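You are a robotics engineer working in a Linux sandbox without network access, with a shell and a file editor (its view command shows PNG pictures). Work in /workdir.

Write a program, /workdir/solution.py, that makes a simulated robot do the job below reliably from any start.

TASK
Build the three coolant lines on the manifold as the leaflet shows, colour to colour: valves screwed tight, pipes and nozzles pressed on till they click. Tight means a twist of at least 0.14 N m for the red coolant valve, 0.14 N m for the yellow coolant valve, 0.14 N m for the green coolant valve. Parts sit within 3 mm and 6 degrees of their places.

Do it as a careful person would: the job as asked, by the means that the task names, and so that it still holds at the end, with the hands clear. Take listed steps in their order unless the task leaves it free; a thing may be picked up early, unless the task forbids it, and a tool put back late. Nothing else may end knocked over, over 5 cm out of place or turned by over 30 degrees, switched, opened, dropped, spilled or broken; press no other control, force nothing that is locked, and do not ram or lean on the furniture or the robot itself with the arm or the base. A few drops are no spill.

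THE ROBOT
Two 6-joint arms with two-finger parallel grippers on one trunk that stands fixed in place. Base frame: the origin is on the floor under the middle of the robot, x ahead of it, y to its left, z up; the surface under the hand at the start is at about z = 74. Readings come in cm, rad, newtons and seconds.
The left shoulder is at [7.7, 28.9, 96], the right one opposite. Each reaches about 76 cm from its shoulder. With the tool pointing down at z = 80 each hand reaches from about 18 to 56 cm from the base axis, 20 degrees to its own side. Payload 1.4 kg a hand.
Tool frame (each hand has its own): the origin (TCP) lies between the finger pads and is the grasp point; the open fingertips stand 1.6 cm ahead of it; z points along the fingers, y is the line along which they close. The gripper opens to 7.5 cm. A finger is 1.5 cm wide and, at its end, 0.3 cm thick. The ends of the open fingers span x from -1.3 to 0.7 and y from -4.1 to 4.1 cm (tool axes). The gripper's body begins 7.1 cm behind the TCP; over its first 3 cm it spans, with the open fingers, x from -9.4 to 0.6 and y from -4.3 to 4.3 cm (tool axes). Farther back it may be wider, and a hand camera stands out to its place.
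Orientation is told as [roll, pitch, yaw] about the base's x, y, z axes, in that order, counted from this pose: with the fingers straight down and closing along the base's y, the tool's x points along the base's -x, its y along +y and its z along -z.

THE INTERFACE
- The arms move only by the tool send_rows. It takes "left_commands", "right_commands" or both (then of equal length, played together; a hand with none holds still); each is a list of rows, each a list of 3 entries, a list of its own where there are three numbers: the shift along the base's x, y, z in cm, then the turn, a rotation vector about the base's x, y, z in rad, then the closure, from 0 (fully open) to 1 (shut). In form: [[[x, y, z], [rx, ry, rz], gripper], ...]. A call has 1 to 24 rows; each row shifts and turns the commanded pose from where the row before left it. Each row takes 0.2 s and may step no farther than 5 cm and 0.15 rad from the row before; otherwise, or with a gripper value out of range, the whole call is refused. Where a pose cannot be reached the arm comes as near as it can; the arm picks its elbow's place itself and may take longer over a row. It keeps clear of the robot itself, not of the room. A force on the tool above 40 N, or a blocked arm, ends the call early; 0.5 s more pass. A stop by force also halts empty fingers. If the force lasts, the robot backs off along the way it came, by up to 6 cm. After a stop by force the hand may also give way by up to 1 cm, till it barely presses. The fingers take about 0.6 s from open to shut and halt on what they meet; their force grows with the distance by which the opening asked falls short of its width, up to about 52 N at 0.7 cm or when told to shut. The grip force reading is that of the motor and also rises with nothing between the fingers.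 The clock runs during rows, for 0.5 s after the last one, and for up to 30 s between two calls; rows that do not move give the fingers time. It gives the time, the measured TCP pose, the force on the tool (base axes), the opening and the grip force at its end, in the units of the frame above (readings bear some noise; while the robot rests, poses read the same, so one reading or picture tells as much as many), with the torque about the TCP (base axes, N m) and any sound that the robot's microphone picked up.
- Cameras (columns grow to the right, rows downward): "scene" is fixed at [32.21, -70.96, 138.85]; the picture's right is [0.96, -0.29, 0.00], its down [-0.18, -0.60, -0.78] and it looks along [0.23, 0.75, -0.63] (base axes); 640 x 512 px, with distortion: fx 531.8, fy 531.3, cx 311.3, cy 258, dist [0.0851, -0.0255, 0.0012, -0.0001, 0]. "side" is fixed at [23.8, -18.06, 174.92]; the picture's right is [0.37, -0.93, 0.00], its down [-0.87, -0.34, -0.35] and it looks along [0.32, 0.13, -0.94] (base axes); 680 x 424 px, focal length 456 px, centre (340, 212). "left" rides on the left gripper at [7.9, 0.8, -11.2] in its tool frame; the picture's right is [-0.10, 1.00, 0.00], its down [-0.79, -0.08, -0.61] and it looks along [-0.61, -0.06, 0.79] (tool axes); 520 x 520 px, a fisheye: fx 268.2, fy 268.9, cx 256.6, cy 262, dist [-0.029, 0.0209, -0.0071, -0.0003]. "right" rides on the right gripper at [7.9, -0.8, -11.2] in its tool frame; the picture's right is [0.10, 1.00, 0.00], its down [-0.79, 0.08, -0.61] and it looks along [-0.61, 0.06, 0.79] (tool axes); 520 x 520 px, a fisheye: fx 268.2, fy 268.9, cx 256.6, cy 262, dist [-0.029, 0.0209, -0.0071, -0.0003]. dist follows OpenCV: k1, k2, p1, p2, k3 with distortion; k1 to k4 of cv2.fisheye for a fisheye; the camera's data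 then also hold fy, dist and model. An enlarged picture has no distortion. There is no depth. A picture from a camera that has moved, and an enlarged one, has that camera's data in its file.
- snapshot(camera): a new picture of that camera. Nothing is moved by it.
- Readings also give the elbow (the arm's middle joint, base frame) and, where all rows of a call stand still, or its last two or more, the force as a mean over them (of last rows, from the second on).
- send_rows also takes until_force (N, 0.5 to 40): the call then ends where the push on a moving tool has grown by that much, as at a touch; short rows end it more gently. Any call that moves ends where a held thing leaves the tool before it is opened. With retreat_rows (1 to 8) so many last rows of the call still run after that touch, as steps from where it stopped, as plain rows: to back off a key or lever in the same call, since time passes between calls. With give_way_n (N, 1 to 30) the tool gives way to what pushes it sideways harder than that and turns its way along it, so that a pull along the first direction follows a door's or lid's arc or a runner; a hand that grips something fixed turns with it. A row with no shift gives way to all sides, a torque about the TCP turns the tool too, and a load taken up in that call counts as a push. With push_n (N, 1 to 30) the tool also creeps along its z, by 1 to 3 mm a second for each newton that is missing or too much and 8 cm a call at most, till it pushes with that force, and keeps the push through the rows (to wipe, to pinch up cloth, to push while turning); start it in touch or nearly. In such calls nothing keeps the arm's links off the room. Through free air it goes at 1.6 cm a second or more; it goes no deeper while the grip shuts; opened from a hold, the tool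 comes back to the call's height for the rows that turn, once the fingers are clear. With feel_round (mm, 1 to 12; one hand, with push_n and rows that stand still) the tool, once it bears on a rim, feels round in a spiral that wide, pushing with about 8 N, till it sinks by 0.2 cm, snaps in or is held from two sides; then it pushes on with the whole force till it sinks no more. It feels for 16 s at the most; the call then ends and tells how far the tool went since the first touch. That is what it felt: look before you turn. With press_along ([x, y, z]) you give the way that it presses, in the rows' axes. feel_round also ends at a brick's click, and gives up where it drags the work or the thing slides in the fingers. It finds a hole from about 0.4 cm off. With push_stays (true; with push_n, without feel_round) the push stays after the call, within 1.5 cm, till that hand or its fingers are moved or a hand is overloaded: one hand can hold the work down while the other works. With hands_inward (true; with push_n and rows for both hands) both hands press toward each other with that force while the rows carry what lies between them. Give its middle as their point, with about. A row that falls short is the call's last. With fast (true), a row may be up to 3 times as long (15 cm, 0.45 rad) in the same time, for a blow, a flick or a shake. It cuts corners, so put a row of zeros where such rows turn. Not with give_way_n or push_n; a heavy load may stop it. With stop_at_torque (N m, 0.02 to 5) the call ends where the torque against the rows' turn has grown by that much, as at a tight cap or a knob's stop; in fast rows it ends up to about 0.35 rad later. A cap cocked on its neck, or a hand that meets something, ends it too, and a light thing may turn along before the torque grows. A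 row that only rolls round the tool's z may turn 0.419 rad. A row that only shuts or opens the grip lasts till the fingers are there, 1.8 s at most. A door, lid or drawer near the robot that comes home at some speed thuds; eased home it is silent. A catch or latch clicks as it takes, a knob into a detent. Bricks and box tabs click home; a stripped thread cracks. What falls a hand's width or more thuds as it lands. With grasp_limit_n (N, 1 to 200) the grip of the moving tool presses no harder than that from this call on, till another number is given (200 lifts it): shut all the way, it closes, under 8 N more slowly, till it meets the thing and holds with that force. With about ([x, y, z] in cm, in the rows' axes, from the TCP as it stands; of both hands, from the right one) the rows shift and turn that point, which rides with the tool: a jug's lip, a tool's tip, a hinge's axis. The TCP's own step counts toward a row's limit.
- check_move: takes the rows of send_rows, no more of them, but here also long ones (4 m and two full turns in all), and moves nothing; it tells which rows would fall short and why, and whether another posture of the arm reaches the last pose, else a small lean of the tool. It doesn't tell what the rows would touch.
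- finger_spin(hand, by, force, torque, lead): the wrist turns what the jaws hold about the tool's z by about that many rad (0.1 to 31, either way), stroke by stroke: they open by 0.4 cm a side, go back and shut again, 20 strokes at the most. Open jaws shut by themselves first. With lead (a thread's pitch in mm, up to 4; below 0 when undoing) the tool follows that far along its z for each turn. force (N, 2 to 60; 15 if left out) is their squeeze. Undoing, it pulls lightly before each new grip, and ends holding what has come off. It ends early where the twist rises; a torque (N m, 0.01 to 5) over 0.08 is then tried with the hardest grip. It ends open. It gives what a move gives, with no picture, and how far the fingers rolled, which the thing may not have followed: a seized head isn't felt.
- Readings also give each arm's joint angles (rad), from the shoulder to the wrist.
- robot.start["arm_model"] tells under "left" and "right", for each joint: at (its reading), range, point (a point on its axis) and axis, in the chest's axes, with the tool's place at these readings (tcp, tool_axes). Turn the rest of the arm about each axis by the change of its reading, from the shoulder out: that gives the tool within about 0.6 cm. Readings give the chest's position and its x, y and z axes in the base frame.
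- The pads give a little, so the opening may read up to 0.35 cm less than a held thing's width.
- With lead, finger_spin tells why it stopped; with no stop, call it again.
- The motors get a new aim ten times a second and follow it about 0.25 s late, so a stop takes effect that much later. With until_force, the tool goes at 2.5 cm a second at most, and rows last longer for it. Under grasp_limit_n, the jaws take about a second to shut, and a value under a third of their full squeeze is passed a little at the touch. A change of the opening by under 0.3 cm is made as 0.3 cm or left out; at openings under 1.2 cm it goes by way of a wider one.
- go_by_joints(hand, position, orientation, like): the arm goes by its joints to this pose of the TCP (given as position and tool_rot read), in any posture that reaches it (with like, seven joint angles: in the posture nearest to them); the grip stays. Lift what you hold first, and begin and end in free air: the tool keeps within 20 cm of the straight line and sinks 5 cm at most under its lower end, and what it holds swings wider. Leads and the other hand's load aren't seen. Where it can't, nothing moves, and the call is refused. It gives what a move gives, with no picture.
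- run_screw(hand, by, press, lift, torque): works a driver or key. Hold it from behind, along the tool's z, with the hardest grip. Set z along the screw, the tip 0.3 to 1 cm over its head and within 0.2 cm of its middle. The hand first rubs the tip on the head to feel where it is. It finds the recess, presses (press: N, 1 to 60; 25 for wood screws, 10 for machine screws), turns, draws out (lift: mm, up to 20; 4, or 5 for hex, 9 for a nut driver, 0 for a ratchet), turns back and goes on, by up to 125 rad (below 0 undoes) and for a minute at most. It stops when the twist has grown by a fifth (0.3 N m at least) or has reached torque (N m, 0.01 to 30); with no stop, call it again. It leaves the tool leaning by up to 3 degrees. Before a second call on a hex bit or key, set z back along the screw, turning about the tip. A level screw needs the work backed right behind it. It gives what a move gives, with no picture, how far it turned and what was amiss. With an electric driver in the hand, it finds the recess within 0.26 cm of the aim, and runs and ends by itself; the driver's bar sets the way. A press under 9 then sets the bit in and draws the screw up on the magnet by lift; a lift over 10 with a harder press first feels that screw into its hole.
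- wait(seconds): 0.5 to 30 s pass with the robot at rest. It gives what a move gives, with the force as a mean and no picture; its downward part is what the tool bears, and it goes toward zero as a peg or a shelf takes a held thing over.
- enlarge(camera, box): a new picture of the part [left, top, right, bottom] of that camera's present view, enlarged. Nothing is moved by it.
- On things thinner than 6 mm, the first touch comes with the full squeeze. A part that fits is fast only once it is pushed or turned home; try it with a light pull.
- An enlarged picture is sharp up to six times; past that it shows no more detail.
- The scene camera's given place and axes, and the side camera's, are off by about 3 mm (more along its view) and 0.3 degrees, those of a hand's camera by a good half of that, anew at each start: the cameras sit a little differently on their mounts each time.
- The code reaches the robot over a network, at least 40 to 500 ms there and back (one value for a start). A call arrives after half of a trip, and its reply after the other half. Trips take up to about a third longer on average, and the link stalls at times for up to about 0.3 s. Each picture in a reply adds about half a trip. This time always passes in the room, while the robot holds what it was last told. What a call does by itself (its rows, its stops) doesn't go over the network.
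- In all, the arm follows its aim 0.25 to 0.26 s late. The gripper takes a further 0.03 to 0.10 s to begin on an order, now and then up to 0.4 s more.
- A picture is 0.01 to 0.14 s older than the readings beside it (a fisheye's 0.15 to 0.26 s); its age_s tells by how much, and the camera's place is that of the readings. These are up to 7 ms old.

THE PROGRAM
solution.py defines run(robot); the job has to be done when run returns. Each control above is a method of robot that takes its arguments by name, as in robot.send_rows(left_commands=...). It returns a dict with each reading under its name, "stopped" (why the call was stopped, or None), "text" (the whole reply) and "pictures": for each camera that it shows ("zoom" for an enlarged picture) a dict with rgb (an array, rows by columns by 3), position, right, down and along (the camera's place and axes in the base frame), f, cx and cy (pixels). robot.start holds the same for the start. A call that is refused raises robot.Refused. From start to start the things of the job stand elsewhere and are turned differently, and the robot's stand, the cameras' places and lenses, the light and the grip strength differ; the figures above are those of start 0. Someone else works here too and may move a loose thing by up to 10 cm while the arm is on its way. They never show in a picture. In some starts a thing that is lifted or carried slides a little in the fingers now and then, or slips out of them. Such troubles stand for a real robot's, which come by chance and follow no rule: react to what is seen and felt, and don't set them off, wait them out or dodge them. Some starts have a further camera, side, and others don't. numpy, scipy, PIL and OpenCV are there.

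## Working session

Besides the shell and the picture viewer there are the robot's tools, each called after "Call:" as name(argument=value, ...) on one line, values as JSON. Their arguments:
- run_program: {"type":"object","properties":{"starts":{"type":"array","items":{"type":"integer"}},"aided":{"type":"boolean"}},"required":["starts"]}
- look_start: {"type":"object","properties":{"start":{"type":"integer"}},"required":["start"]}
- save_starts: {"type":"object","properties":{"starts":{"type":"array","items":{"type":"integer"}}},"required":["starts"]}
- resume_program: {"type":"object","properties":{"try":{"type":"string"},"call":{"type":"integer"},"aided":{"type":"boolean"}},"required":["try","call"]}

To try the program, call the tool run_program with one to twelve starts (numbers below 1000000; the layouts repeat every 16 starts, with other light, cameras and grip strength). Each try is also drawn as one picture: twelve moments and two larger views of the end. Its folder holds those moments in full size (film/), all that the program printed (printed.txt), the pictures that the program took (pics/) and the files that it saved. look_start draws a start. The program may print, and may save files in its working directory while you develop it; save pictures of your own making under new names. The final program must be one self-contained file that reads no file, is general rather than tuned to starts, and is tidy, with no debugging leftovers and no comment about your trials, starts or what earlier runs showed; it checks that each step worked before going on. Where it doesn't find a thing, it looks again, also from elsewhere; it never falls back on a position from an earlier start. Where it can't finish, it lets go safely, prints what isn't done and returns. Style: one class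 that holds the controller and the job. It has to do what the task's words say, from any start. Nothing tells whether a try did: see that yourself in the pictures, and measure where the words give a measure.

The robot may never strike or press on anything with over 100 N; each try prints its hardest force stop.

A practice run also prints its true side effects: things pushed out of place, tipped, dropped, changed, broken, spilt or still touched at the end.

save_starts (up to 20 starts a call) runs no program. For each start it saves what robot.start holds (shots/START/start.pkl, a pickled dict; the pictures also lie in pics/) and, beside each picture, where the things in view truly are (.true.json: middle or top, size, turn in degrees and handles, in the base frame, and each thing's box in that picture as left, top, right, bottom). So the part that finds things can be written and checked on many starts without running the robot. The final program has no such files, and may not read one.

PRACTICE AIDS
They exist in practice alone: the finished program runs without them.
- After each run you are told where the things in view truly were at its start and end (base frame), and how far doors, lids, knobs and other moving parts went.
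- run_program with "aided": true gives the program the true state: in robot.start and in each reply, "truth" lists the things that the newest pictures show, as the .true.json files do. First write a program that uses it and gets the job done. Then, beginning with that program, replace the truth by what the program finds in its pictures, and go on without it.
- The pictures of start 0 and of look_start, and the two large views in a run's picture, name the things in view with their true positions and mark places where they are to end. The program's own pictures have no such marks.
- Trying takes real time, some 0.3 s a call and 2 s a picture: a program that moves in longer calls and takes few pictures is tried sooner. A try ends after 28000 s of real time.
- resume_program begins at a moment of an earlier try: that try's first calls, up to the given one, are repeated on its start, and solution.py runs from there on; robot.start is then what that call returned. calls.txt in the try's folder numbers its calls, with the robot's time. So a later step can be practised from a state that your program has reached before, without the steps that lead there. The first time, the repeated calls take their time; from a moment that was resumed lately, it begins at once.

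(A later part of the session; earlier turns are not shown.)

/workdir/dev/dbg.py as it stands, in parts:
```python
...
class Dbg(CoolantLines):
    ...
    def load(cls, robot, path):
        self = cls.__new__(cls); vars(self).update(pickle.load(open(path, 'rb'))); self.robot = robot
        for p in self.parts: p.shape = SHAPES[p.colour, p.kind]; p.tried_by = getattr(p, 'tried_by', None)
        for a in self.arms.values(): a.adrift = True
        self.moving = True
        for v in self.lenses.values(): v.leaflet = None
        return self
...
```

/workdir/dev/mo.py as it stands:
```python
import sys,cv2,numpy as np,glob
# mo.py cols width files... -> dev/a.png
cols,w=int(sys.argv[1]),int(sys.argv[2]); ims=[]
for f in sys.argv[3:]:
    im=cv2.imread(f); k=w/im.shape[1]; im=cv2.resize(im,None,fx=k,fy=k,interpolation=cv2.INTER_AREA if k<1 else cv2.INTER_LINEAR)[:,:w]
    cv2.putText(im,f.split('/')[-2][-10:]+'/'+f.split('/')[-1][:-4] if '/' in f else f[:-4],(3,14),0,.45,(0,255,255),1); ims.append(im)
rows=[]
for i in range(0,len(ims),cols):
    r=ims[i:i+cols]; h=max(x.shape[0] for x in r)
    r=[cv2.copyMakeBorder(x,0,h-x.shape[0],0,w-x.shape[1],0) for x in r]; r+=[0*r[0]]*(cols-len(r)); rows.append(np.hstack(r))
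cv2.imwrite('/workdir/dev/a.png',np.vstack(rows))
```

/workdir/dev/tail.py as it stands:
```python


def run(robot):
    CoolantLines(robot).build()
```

```bash
cd /workdir; grep -n -A32 "mount green nozzle" runs/049_start204/log.txt | cut -c1-220 | head -60; ls runs/049_start204/film | tail -4
```

```text
454:2132.9 STEP 19 mount green nozzle [-24.16  -2.92   1.38] head -105 slope 5 sc 0.92 cpu 183
455-2134.2 PICK green nozzle [-24.16  -2.92   1.38] head -105 slope 5 sc 0.92 left cost 1.0 open 4.2 w 2.4 foot [0.89 0.   0.86] slant 80 lean 5 q [-66.  64.  59.  64.  -2.  36.]
456-2147.9 measure left ['left', 'side', 'scene'] True fix 36.0 0.95 own 0.89 hand [ 0.01  0.04 -0.01  0.17  0.12 -0.06] [('green', 'nozzle', np.float64(169.0), np.float64(0.9))]
457-2147.9 check_place [ 0.44 -0.24 -0.03] green nozzle [-23.72  -3.16   1.35] head -103 slope 5 sc 0.95
458-2147.9 replan left cost 1.1 open 4.2 w 2.4 foot [0.89 0.   0.86] slant 80 lean 5 q [-66.  65.  56.  66.  -3.  35.]
459-2153.5 measure left ['left', 'side', 'scene'] True fix 21.0 0.84 own 0.96 hand [ 0.01  0.06 -0.    0.1   0.08  0.02] [('green', 'nozzle', np.float64(176.0), np.float64(0.94))]
460-2153.5 check_place [ 0.07 -0.03  0.02] green nozzle [-23.65  -3.19   1.38] head -104 slope 5 sc 0.93
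461-2153.5 replan left cost 1.0 open 4.2 w 2.4 foot [ 0.89 -0.    0.86] slant 80 lean 5 q [-66.  65.  56.  65.  -2.  36.]
462-2163.4 settle 5 [-0.08  0.12 -0.16  0.26  0.27  0.34]
463-2168.6 shut 2.55
464-2171.8 measure left ['left', 'left', 'side', 'scene'] False fix 21.0 0.84 own 0.45 hand [ 0.01 -0.01 -0.01  0.01 -0.13 -0.17] [('green', 'nozzle', np.float64(128.0), np.float64(0.49))]
465-2171.8 grip open 2.55 foot [ 0.78 -0.16  0.97] slant 81.1 skew 2.2 foot at [-23.35  -1.1    4.55] tilt [-11.49 -56.03]
466-2171.8 picked 2.55
467-2171.8 INSERT green nozzle left lever 80 [-55.  48.  86. -29. -41.  -9.]
468-2183.7 measure left ['left', 'left', 'side', 'scene'] True fix 58.0 0.87 own 0.53 hand [ 0.02 -0.1   0.03  0.11  0.06 -0.01] [('green', 'nozzle', np.float64(143.0), np.float64(0.43)), ('green', 'pipe', np.float64(275
469-2183.7 measure left ['left', 'left', 'side', 'scene'] True fix 60.0 0.87 own 0.54 hand [ 0.02 -0.02  0.   -0.01  0.13 -0.  ] [('green', 'nozzle', np.float64(148.0), np.float64(0.45)), ('green', 'pipe', np.float64(280
470-2183.7 grip open 2.55 foot [ 0.86 -0.14  0.89] slant 80.5 skew 1.3 foot at [-0.57 -7.41 20.88] tilt [-0.41 -1.  ]
471-2191.9 settle 1 [ 0.07  0.08  0.2  -0.37 -0.22  0.09]
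472-2193.3 measure left ['left', 'left', 'side', 'scene'] True fix 53.0 0.9 own 0.53 hand [ 0.01  0.01 -0.01 -0.13 -0.1  -0.01] [('green', 'nozzle', np.float64(138.0), np.float64(0.42)), ('green', 'pipe', np.float64(325.
473-2193.3 measure left ['left', 'left', 'side', 'scene'] True fix 53.0 0.9 own 0.54 hand [ 0.01  0.01  0.   -0.11 -0.07 -0.  ] [('green', 'nozzle', np.float64(140.0), np.float64(0.42)), ('green', 'pipe', np.float64(328.
474-2193.3 grip open 2.55 foot [ 0.85 -0.14  0.88] slant 81.0 skew 1.5 foot at [-0.06 -7.57 19.04] tilt [ 0.62 -0.14]
475-2204.8 down [-0.1  -0.18  0.61] [ 0.6 -0.4  0.2]
476-2206.2 down [-0.1  -0.16  0.54] [-3.9  3.1  1.8]
477-2206.2 inserted [-0.1  -0.16  0.54] [-3.9   3.1   1.8   0.02  0.03 -0.02]
478-2210.3   call 1386 send_rows   ['heard: snap']
479-2210.3 push 18 True [-0.01 -0.15 -0.25]
480-2214.7 SAVED 20 at call 1389
481-2214.7 STEP 20 mount yellow nozzle [-10.    36.46   1.06] head 120 slope -10 sc 0.92 cpu 192
482-2216.0 PICK yellow nozzle [-10.    36.46   1.06] head 120 slope -10 sc 0.92 left cost 1.7 open 4.2 w 2.4 foot [0.86 0.   0.98] slant 72 lean 28 q [  16.   36.  128.   13.   27. -107.]
483-2222.2 route left 3 3.1s [1.65 3.  ]
484-2237.4 measure left ['left', 'side', 'scene'] True fix 81.0 1.0 own 0.97 hand [-0.06 -0.07 -0.01 -0.2   0.25 -0.01] [('yellow', 'nozzle', np.float64(142.0), np.float64(0.9))]
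485-2237.4 check_place [-0.04  0.08  0.02] yellow nozzle [-10.04  36.54   1.08] head 119 slope -12 sc 0.93
486-2237.4 replan left cost 1.6 open 4.2 w 2.4 foot [0.86 0.   0.98] slant 72 lean 30 q [  17.   37.  127.   12.   29. -106.]
08_1403s.png
09_1647s.png
10_1976s.png
11_2311s.png
```

```bash
cd /workdir; ls runs/049_start205/v03[01]* runs/049_start205/v029* | tr '\n' ' '; python3 dev/mo.py 4 380 runs/049_start205/v0298* runs/049_start205/v0309*; grep -n "green nozzle" runs/049_start204/log.txt | tail -3 | cut -c1-200; sed -n '486,520p' runs/049_start204/log.txt | cut -c1-200
```

```text
runs/049_start205/v0294_059_left_m.jpg runs/049_start205/v0294_060_side_m.jpg runs/049_start205/v0294_061_scene_m.jpg runs/049_start205/v0298_062_left_m.jpg runs/049_start205/v0298_063_side_m.jpg runs/049_start205/v0298_064_scene_m.jpg runs/049_start205/v0309_065_left_m.jpg runs/049_start205/v0309_066_left_m.jpg runs/049_start205/v0309_067_side_m.jpg runs/049_start205/v0309_068_scene_m.jpg runs/049_start205/v0309_069_left_m.jpg runs/049_start205/v0309_070_left_m.jpg runs/049_start205/v0309_071_side_m.jpg runs/049_start205/v0309_072_scene_m.jpg 457:2147.9 check_place [ 0.44 -0.24 -0.03] green nozzle [-23.72  -3.16   1.35] head -103 slope 5 sc 0.95
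460:2153.5 check_place [ 0.07 -0.03  0.02] green nozzle [-23.65  -3.19   1.38] head -104 slope 5 sc 0.93
467:2171.8 INSERT green nozzle left lever 80 [-55.  48.  86. -29. -41.  -9.]
2237.4 replan left cost 1.6 open 4.2 w 2.4 foot [0.86 0.   0.98] slant 72 lean 30 q [  17.   37.  127.   12.   29. -106.]
2243.3 measure left ['left', 'side', 'scene'] True fix 72.0 1.0 own 0.86 hand [-0.02 -0.04  0.03 -0.06  0.06 -0.04] [('yellow', 'nozzle', np.float64(151.0), np.float64(0.86))]
2243.3 check_place [ 0.01 -0.02  0.08] yellow nozzle [-10.03  36.52   1.16] head 119 slope -11 sc 0.91
2243.3 replan left cost 1.6 open 4.2 w 2.4 foot [0.86 0.   0.98] slant 72 lean 29 q [  17.   37.  127.   13.   28. -106.]
2249.8 settle 2 [ 0.02  0.13 -0.    0.23  0.03  0.6 ]
2255.2 shut 2.27
2258.3 measure left ['left', 'left', 'side', 'scene'] True fix 85.0 0.98 own 0.80 hand [0.05 0.03 0.04 0.05 0.04 0.03] [('yellow', 'nozzle', np.float64(177.0), np.float64(0.78))]
2258.3 grip open 2.27 foot [0.71 0.03 1.23] slant 72.2 skew -0.3 foot at [-9.01 35.28  5.31] tilt [-27.28  49.1 ]
2258.3 picked 2.27
2258.3 INSERT yellow nozzle left lever 50 [-39.  30. 106. -25.   2.  -3.]
2272.6 measure left ['left', 'left', 'side', 'scene'] True fix 38.0 0.54 own 0.66 hand [ 0.13  0.19  0.01  0.23 -0.1   0.15] [('yellow', 'nozzle', np.float64(104.0), np.float64(0.47)), ('yellow', 'pip
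2272.6 measure left ['left', 'left', 'side', 'scene'] True fix 38.0 0.54 own 0.66 hand [ 0.03  0.03  0.04  0.07 -0.03  0.05] [('yellow', 'nozzle', np.float64(109.0), np.float64(0.5)), ('yellow', 'pipe
2272.6 grip open 2.27 foot [ 0.69 -0.01  1.24] slant 72.5 skew -0.0 foot at [-0.35  0.52 22.36] tilt [ 1.1  -1.17]
2284.0 settle 3 [-0.06 -0.09  0.13 -0.03  0.04 -0.38]
2285.5 measure left ['left', 'left', 'side', 'scene'] True fix 62.0 0.82 own 0.72 hand [-0.05 -0.01 -0.02 -0.02 -0.   -0.04] [('yellow', 'nozzle', np.float64(105.0), np.float64(0.49)), ('yellow', 'pip
2285.5 grip open 2.27 foot [ 0.68 -0.01  1.25] slant 72.1 skew -0.2 foot at [ 0.09  0.08 21.04] tilt [-0.38  0.18]
2292.2 down [ 0.02 -0.09  0.96] [-2.9  1.6  3. ]
2293.9 down [ 0.07 -0.14  0.9 ] [-6.1  4.7  5.7]
2293.9 inserted [ 0.07 -0.14  0.9 ] [-6.1   4.7   5.7   0.06  0.08  0.  ]
2298.0   call 1447 send_rows   ['heard: snap']
2298.0 push 18 True [ 0.18 -0.14  0.08]
2310.2 END cpu 203.557142735
```

View /workdir/dev/a.png

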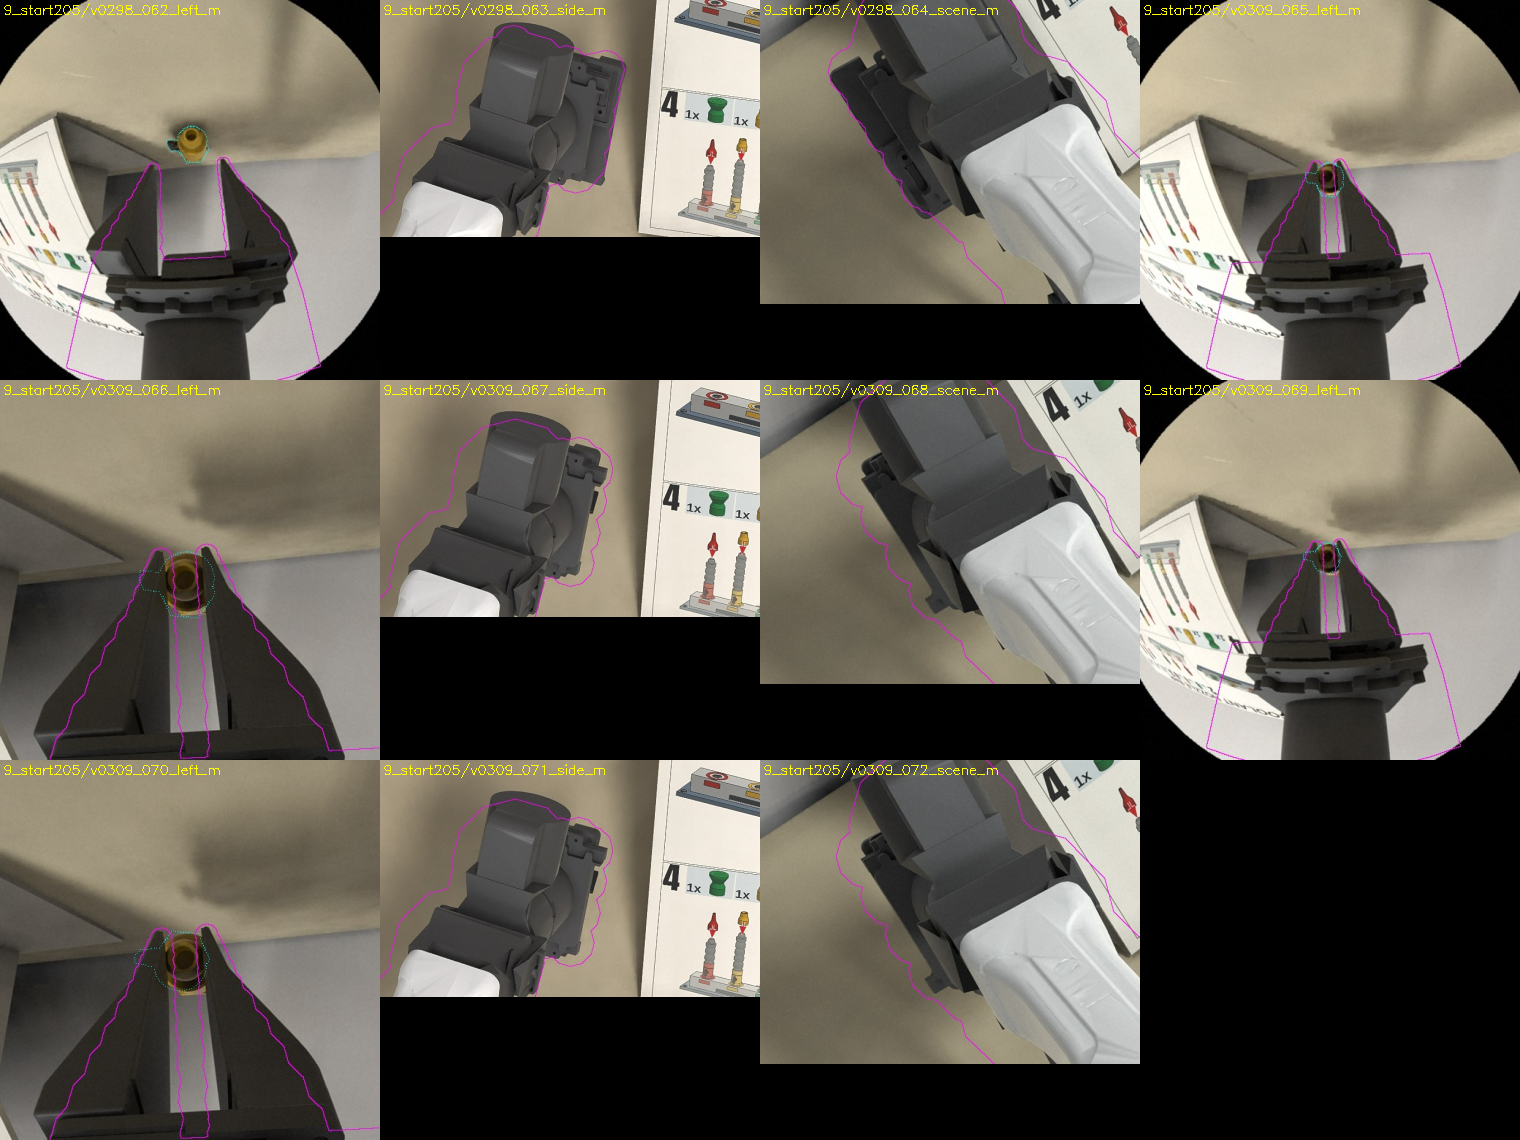

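View /workdir/runs/049_start204/film/11_2311s.png

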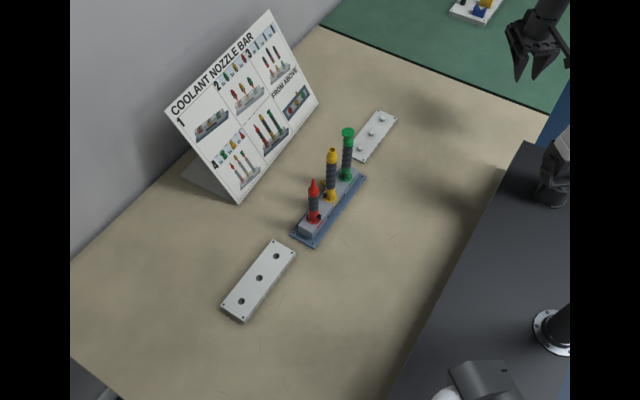

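```bash
cd /workdir; ls runs/049_start204/v22[0-9]* | tr '\n' ' '; python3 dev/mo.py 4 380 runs/049_start204/v2193*{side,scene}* runs/049_start204/v2285*; ls runs/049_start204/film
```

```text
runs/049_start204/v2237_371_left_m.jpg runs/049_start204/v2237_372_side_m.jpg runs/049_start204/v2237_373_scene_m.jpg runs/049_start204/v2243_374_left_m.jpg runs/049_start204/v2243_375_side_m.jpg runs/049_start204/v2243_376_scene_m.jpg runs/049_start204/v2258_377_left_m.jpg runs/049_start204/v2258_378_left_m.jpg runs/049_start204/v2258_379_side_m.jpg runs/049_start204/v2258_380_scene_m.jpg runs/049_start204/v2272_381_left_m.jpg runs/049_start204/v2272_382_left_m.jpg runs/049_start204/v2272_383_side_m.jpg runs/049_start204/v2272_384_scene_m.jpg runs/049_start204/v2272_385_left_m.jpg runs/049_start204/v2272_386_left_m.jpg runs/049_start204/v2272_387_side_m.jpg runs/049_start204/v2272_388_scene_m.jpg runs/049_start204/v2285_389_left_m.jpg runs/049_start204/v2285_390_left_m.jpg runs/049_start204/v2285_391_side_m.jpg runs/049_start204/v2285_392_scene_m.jpg 00_0s.png
01_88s.png
02_192s.png
03_364s.png
04_500s.png
05_649s.png
06_934s.png
07_1156s.png
08_1403s.png
09_1647s.png
10_1976s.png
11_2311s.png
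```

View /workdir/dev/a.png

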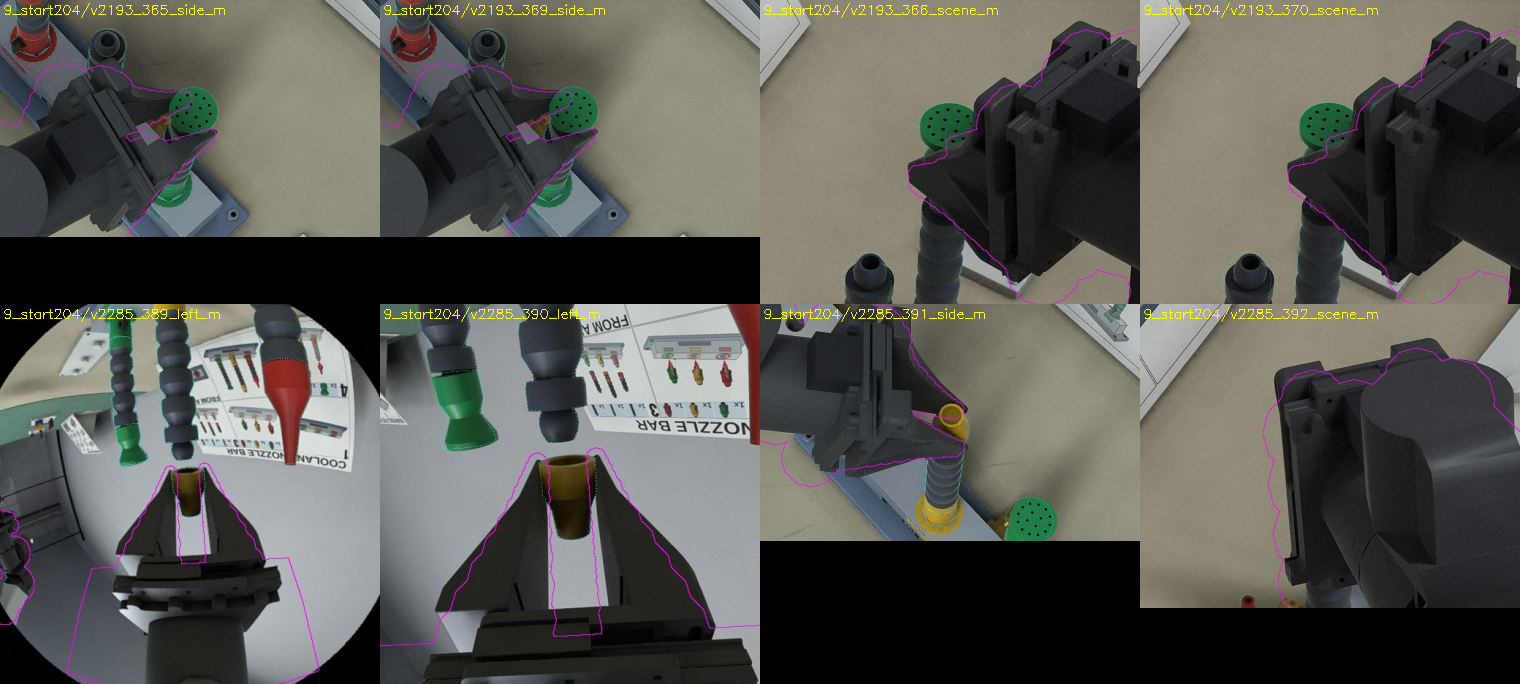

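```bash
cd /workdir; ls runs/049_start204/pics | tail -22 | tr '\n' ' '; python3 - <<'E'
import cv2,numpy as np,glob
a=cv2.imread(glob.glob('runs/049_start204/v2285_390*')[0]); print(a.shape)
b=cv2.imread(glob.glob('runs/049_start204/v2272_382*')[0])
f=cv2.imread('runs/049_start204/film.png'); print(f.shape)
cv2.imwrite('dev/a.png',np.hstack([cv2.resize(a[:260,:260],None,fx=2.6,fy=2.6,interpolation=cv2.INTER_CUBIC),cv2.resize(b[:260,:260],None,fx=2.6,fy=2.6,interpolation=cv2.INTER_CUBIC)]))
E
```

```text
972_zoom.json 972_zoom.png 973_left.json 973_left.png 974_zoom.json 974_zoom.png 984_left.json 984_left.png 985_zoom.json 985_zoom.png 986_zoom.json 986_zoom.png 987_zoom.json 987_zoom.png 993_left.json 993_left.png 994_zoom.json 994_zoom.png 995_zoom.json 995_zoom.png 996_zoom.json 996_zoom.png (520, 520, 3)
(1000, 1280, 3)
```

View /workdir/dev/a.png

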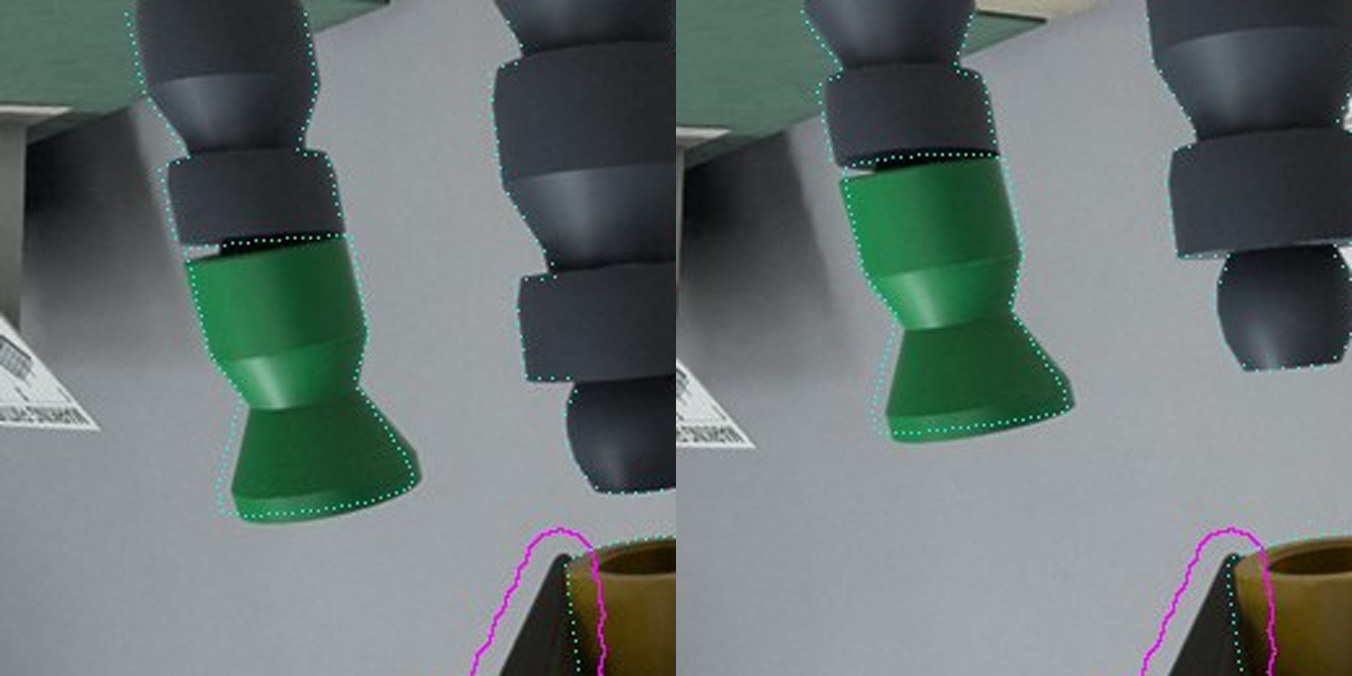

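```bash
cd /workdir; sed -n '1384,1392p' runs/049_start204/calls.txt | cut -c1-900; python3 -c "
import json;d=json.load(open('shots/3/pics/000_scene.true.json'));print(d['things'][2])"; for d in runs/049_*; do echo $d $(grep -E "^ *[0-9.]+ push" $d/log.txt | sed -E 's/^ *[0-9.]+ push //; s/ +/ /g' | tr '\n' ';'); done
```

```text
1384 2204.8 s send_rows
1385 2206.2 s send_rows
1386 2210.3 s send_rows
1387 2211.5 s send_rows
1388 2212.8 s send_rows
1389 2214.7 s send_rows
1390 2216.0 s wait
1391 2216.4 s snapshot
1392 2217.3 s snapshot
{'name': 'red needle nozzle', 'centre': [48.1, 2.9, 74.9], 'size': [2.4, 2.4, 5.0], 'yaw': 111.0, 'tilt': 104, 'foot_top_z': [72.7, 77.1], 'box': [292, 392, 316, 404]}
runs/049_start192 18 True [-0.07 -0. -0.12];18 True [ 0.01 0. -0. ];18 True [-0.01 0.03 -0. ];18 True [ 0.04 -0.15 0. ];18 True [0.11 0.09 0.03];18 True [0.07 0.05 0. ];
runs/049_start195 18 True [-0.01 0.1 0.05];18 True [ 0.09 -0.07 -0.03];18 True [ 0.03 -0.01 0.03];18 True [ 0.17 -0.08 0.02];18 True [0.04 0.09 0.03];18 True [ 0.01 -0.2 -0.08];
runs/049_start196 18 True [-0.1 0.08 0.08];18 True [-0.13 -0.05 0.02];18 True [-0.01 -0.17 0.02];18 True [ 0.07 -0.06 -0.06];18 True [-0.07 -0.08 -0.1 ];18 True [ 0.03 -0.06 -0.09];
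runs/049_start197 18 True [ 0.03 -0.06 0.02];18 True [-0.07 0.02 -0.07];18 True [-0.04 -0.01 0.02];18 True [ 0.06 -0.11 -0.1 ];18 True [-0.04 -0.1 -0.09];18 False [0.02 0.03 0.04];23 True [-0.2 0.05 -0.18];
runs/049_start199 18 True [ 0.02 0. -0.03];18 True [-0.1 -0.18 -0.08];18 True [-0.1 -0.01 -0.04];18 True [ 0.14 0.01 -0.07];18 True [-0.04 -0. -0.11];18 True [ 0.02 -0.13 0.05];
runs/049_start200 18 True [ 0.09 -0.02 0.04];18 True [0.06 0.02 0.02];18 True [ 0.04 0.02 -0. ];18 True [ 0.05 -0.08 0.02];18 True [0.01 0.09 0.06];18 True [-0.01 -0.11 -0.05];
runs/049_start201 18 True [-0.05 -0.01 -0.03];18 True [ 0.04 -0.02 0.01];18 True [ 0.01 -0.08 0.06];18 True [ 0.1 0.05 -0.11];18 True [ 0.22 -0.08 -0.06];18 True [ 0.04 -0.07 -0.05];
runs/049_start203 18 True [-0.09 0.21 0.01];18 True [-0.1 0.13 -0.03];18 True [-0. 0.02 -0.02];18 True [ 0.03 -0.05 -0.03];18 True [ 0.03 -0.11 -0.08];18 True [-0.09 0.04 -0.11];
runs/049_start204 18 True [ 0.01 -0.09 0.08];18 True [ 0.08 -0.1 0.04];18 True [ 0.02 -0.07 0.01];18 True [ 0.07 -0.08 -0.05];18 True [-0.01 -0.15 -0.25];18 True [ 0.18 -0.14 0.08];
runs/049_start205
```

```bash
cd /workdir; ls; ls dev dev/src; wc -l dev/src/*; cat dev/mk.sh
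```

```text
dev
pics
runs
shots
solution.py
start0
dev:
a.png
b.pkl
b.png
bundle.py
cam.py
dbg.py
e1.py
e2.py
e3.py
ed.py
err.py
exp.py
fits.pkl
fix.py
good_037.py
hv.py
kin.py
lg.sh
lib.py
m0.png
m1.png
m2.png
m3.png
mk.sh
mo.py
mont.py
o.py
src
src_037
src_046
src_old
t1.py
t10.py
t11.py
t12.py
t13.py
t14.py
t15.py
t16.py
t17.py
t18.py
t19.py
t2.py
t20.py
t21.py
t22.py
t23.py
t24.py
t3.py
t4.py
t5.py
t6.py
t7.py
t8.py
t9.py
tail.py
vat.py
x1.py
x10.py
x11.py
x12.py
x13.py
x2.py
x20.py
x21.py
x22.py
x23.py
x24.py
x25.py
x26.py
x27.py
x28.py
x29.py
x3.py
x30.py
x31.py
x32.py
x33.py
x34.py
x35.py
x4.py
x5.py
x6.py
x7.py
x8.py
x9.py
xc.py

dev/src:
a_geo.py
b_models.py
c_vision.py
d_arm.py
e_grips.py
f_job.py
g_job.py
   118 dev/src/a_geo.py
   114 dev/src/b_models.py
   495 dev/src/c_vision.py
   225 dev/src/d_arm.py
   103 dev/src/e_grips.py
   509 dev/src/f_job.py
   561 dev/src/g_job.py
  2125 total
#!/bin/bash
# builds solution.py from src plus the given dev files (none: the production program)
cd /workdir/dev; if [ $# = 0 ]; then cat src/*.py tail.py > ../solution.py; else cat src/*.py dbg.py "$@" > ../solution.py; fi; python3 -m py_compile ../solution.py; rm -rf ../__pycache__
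```

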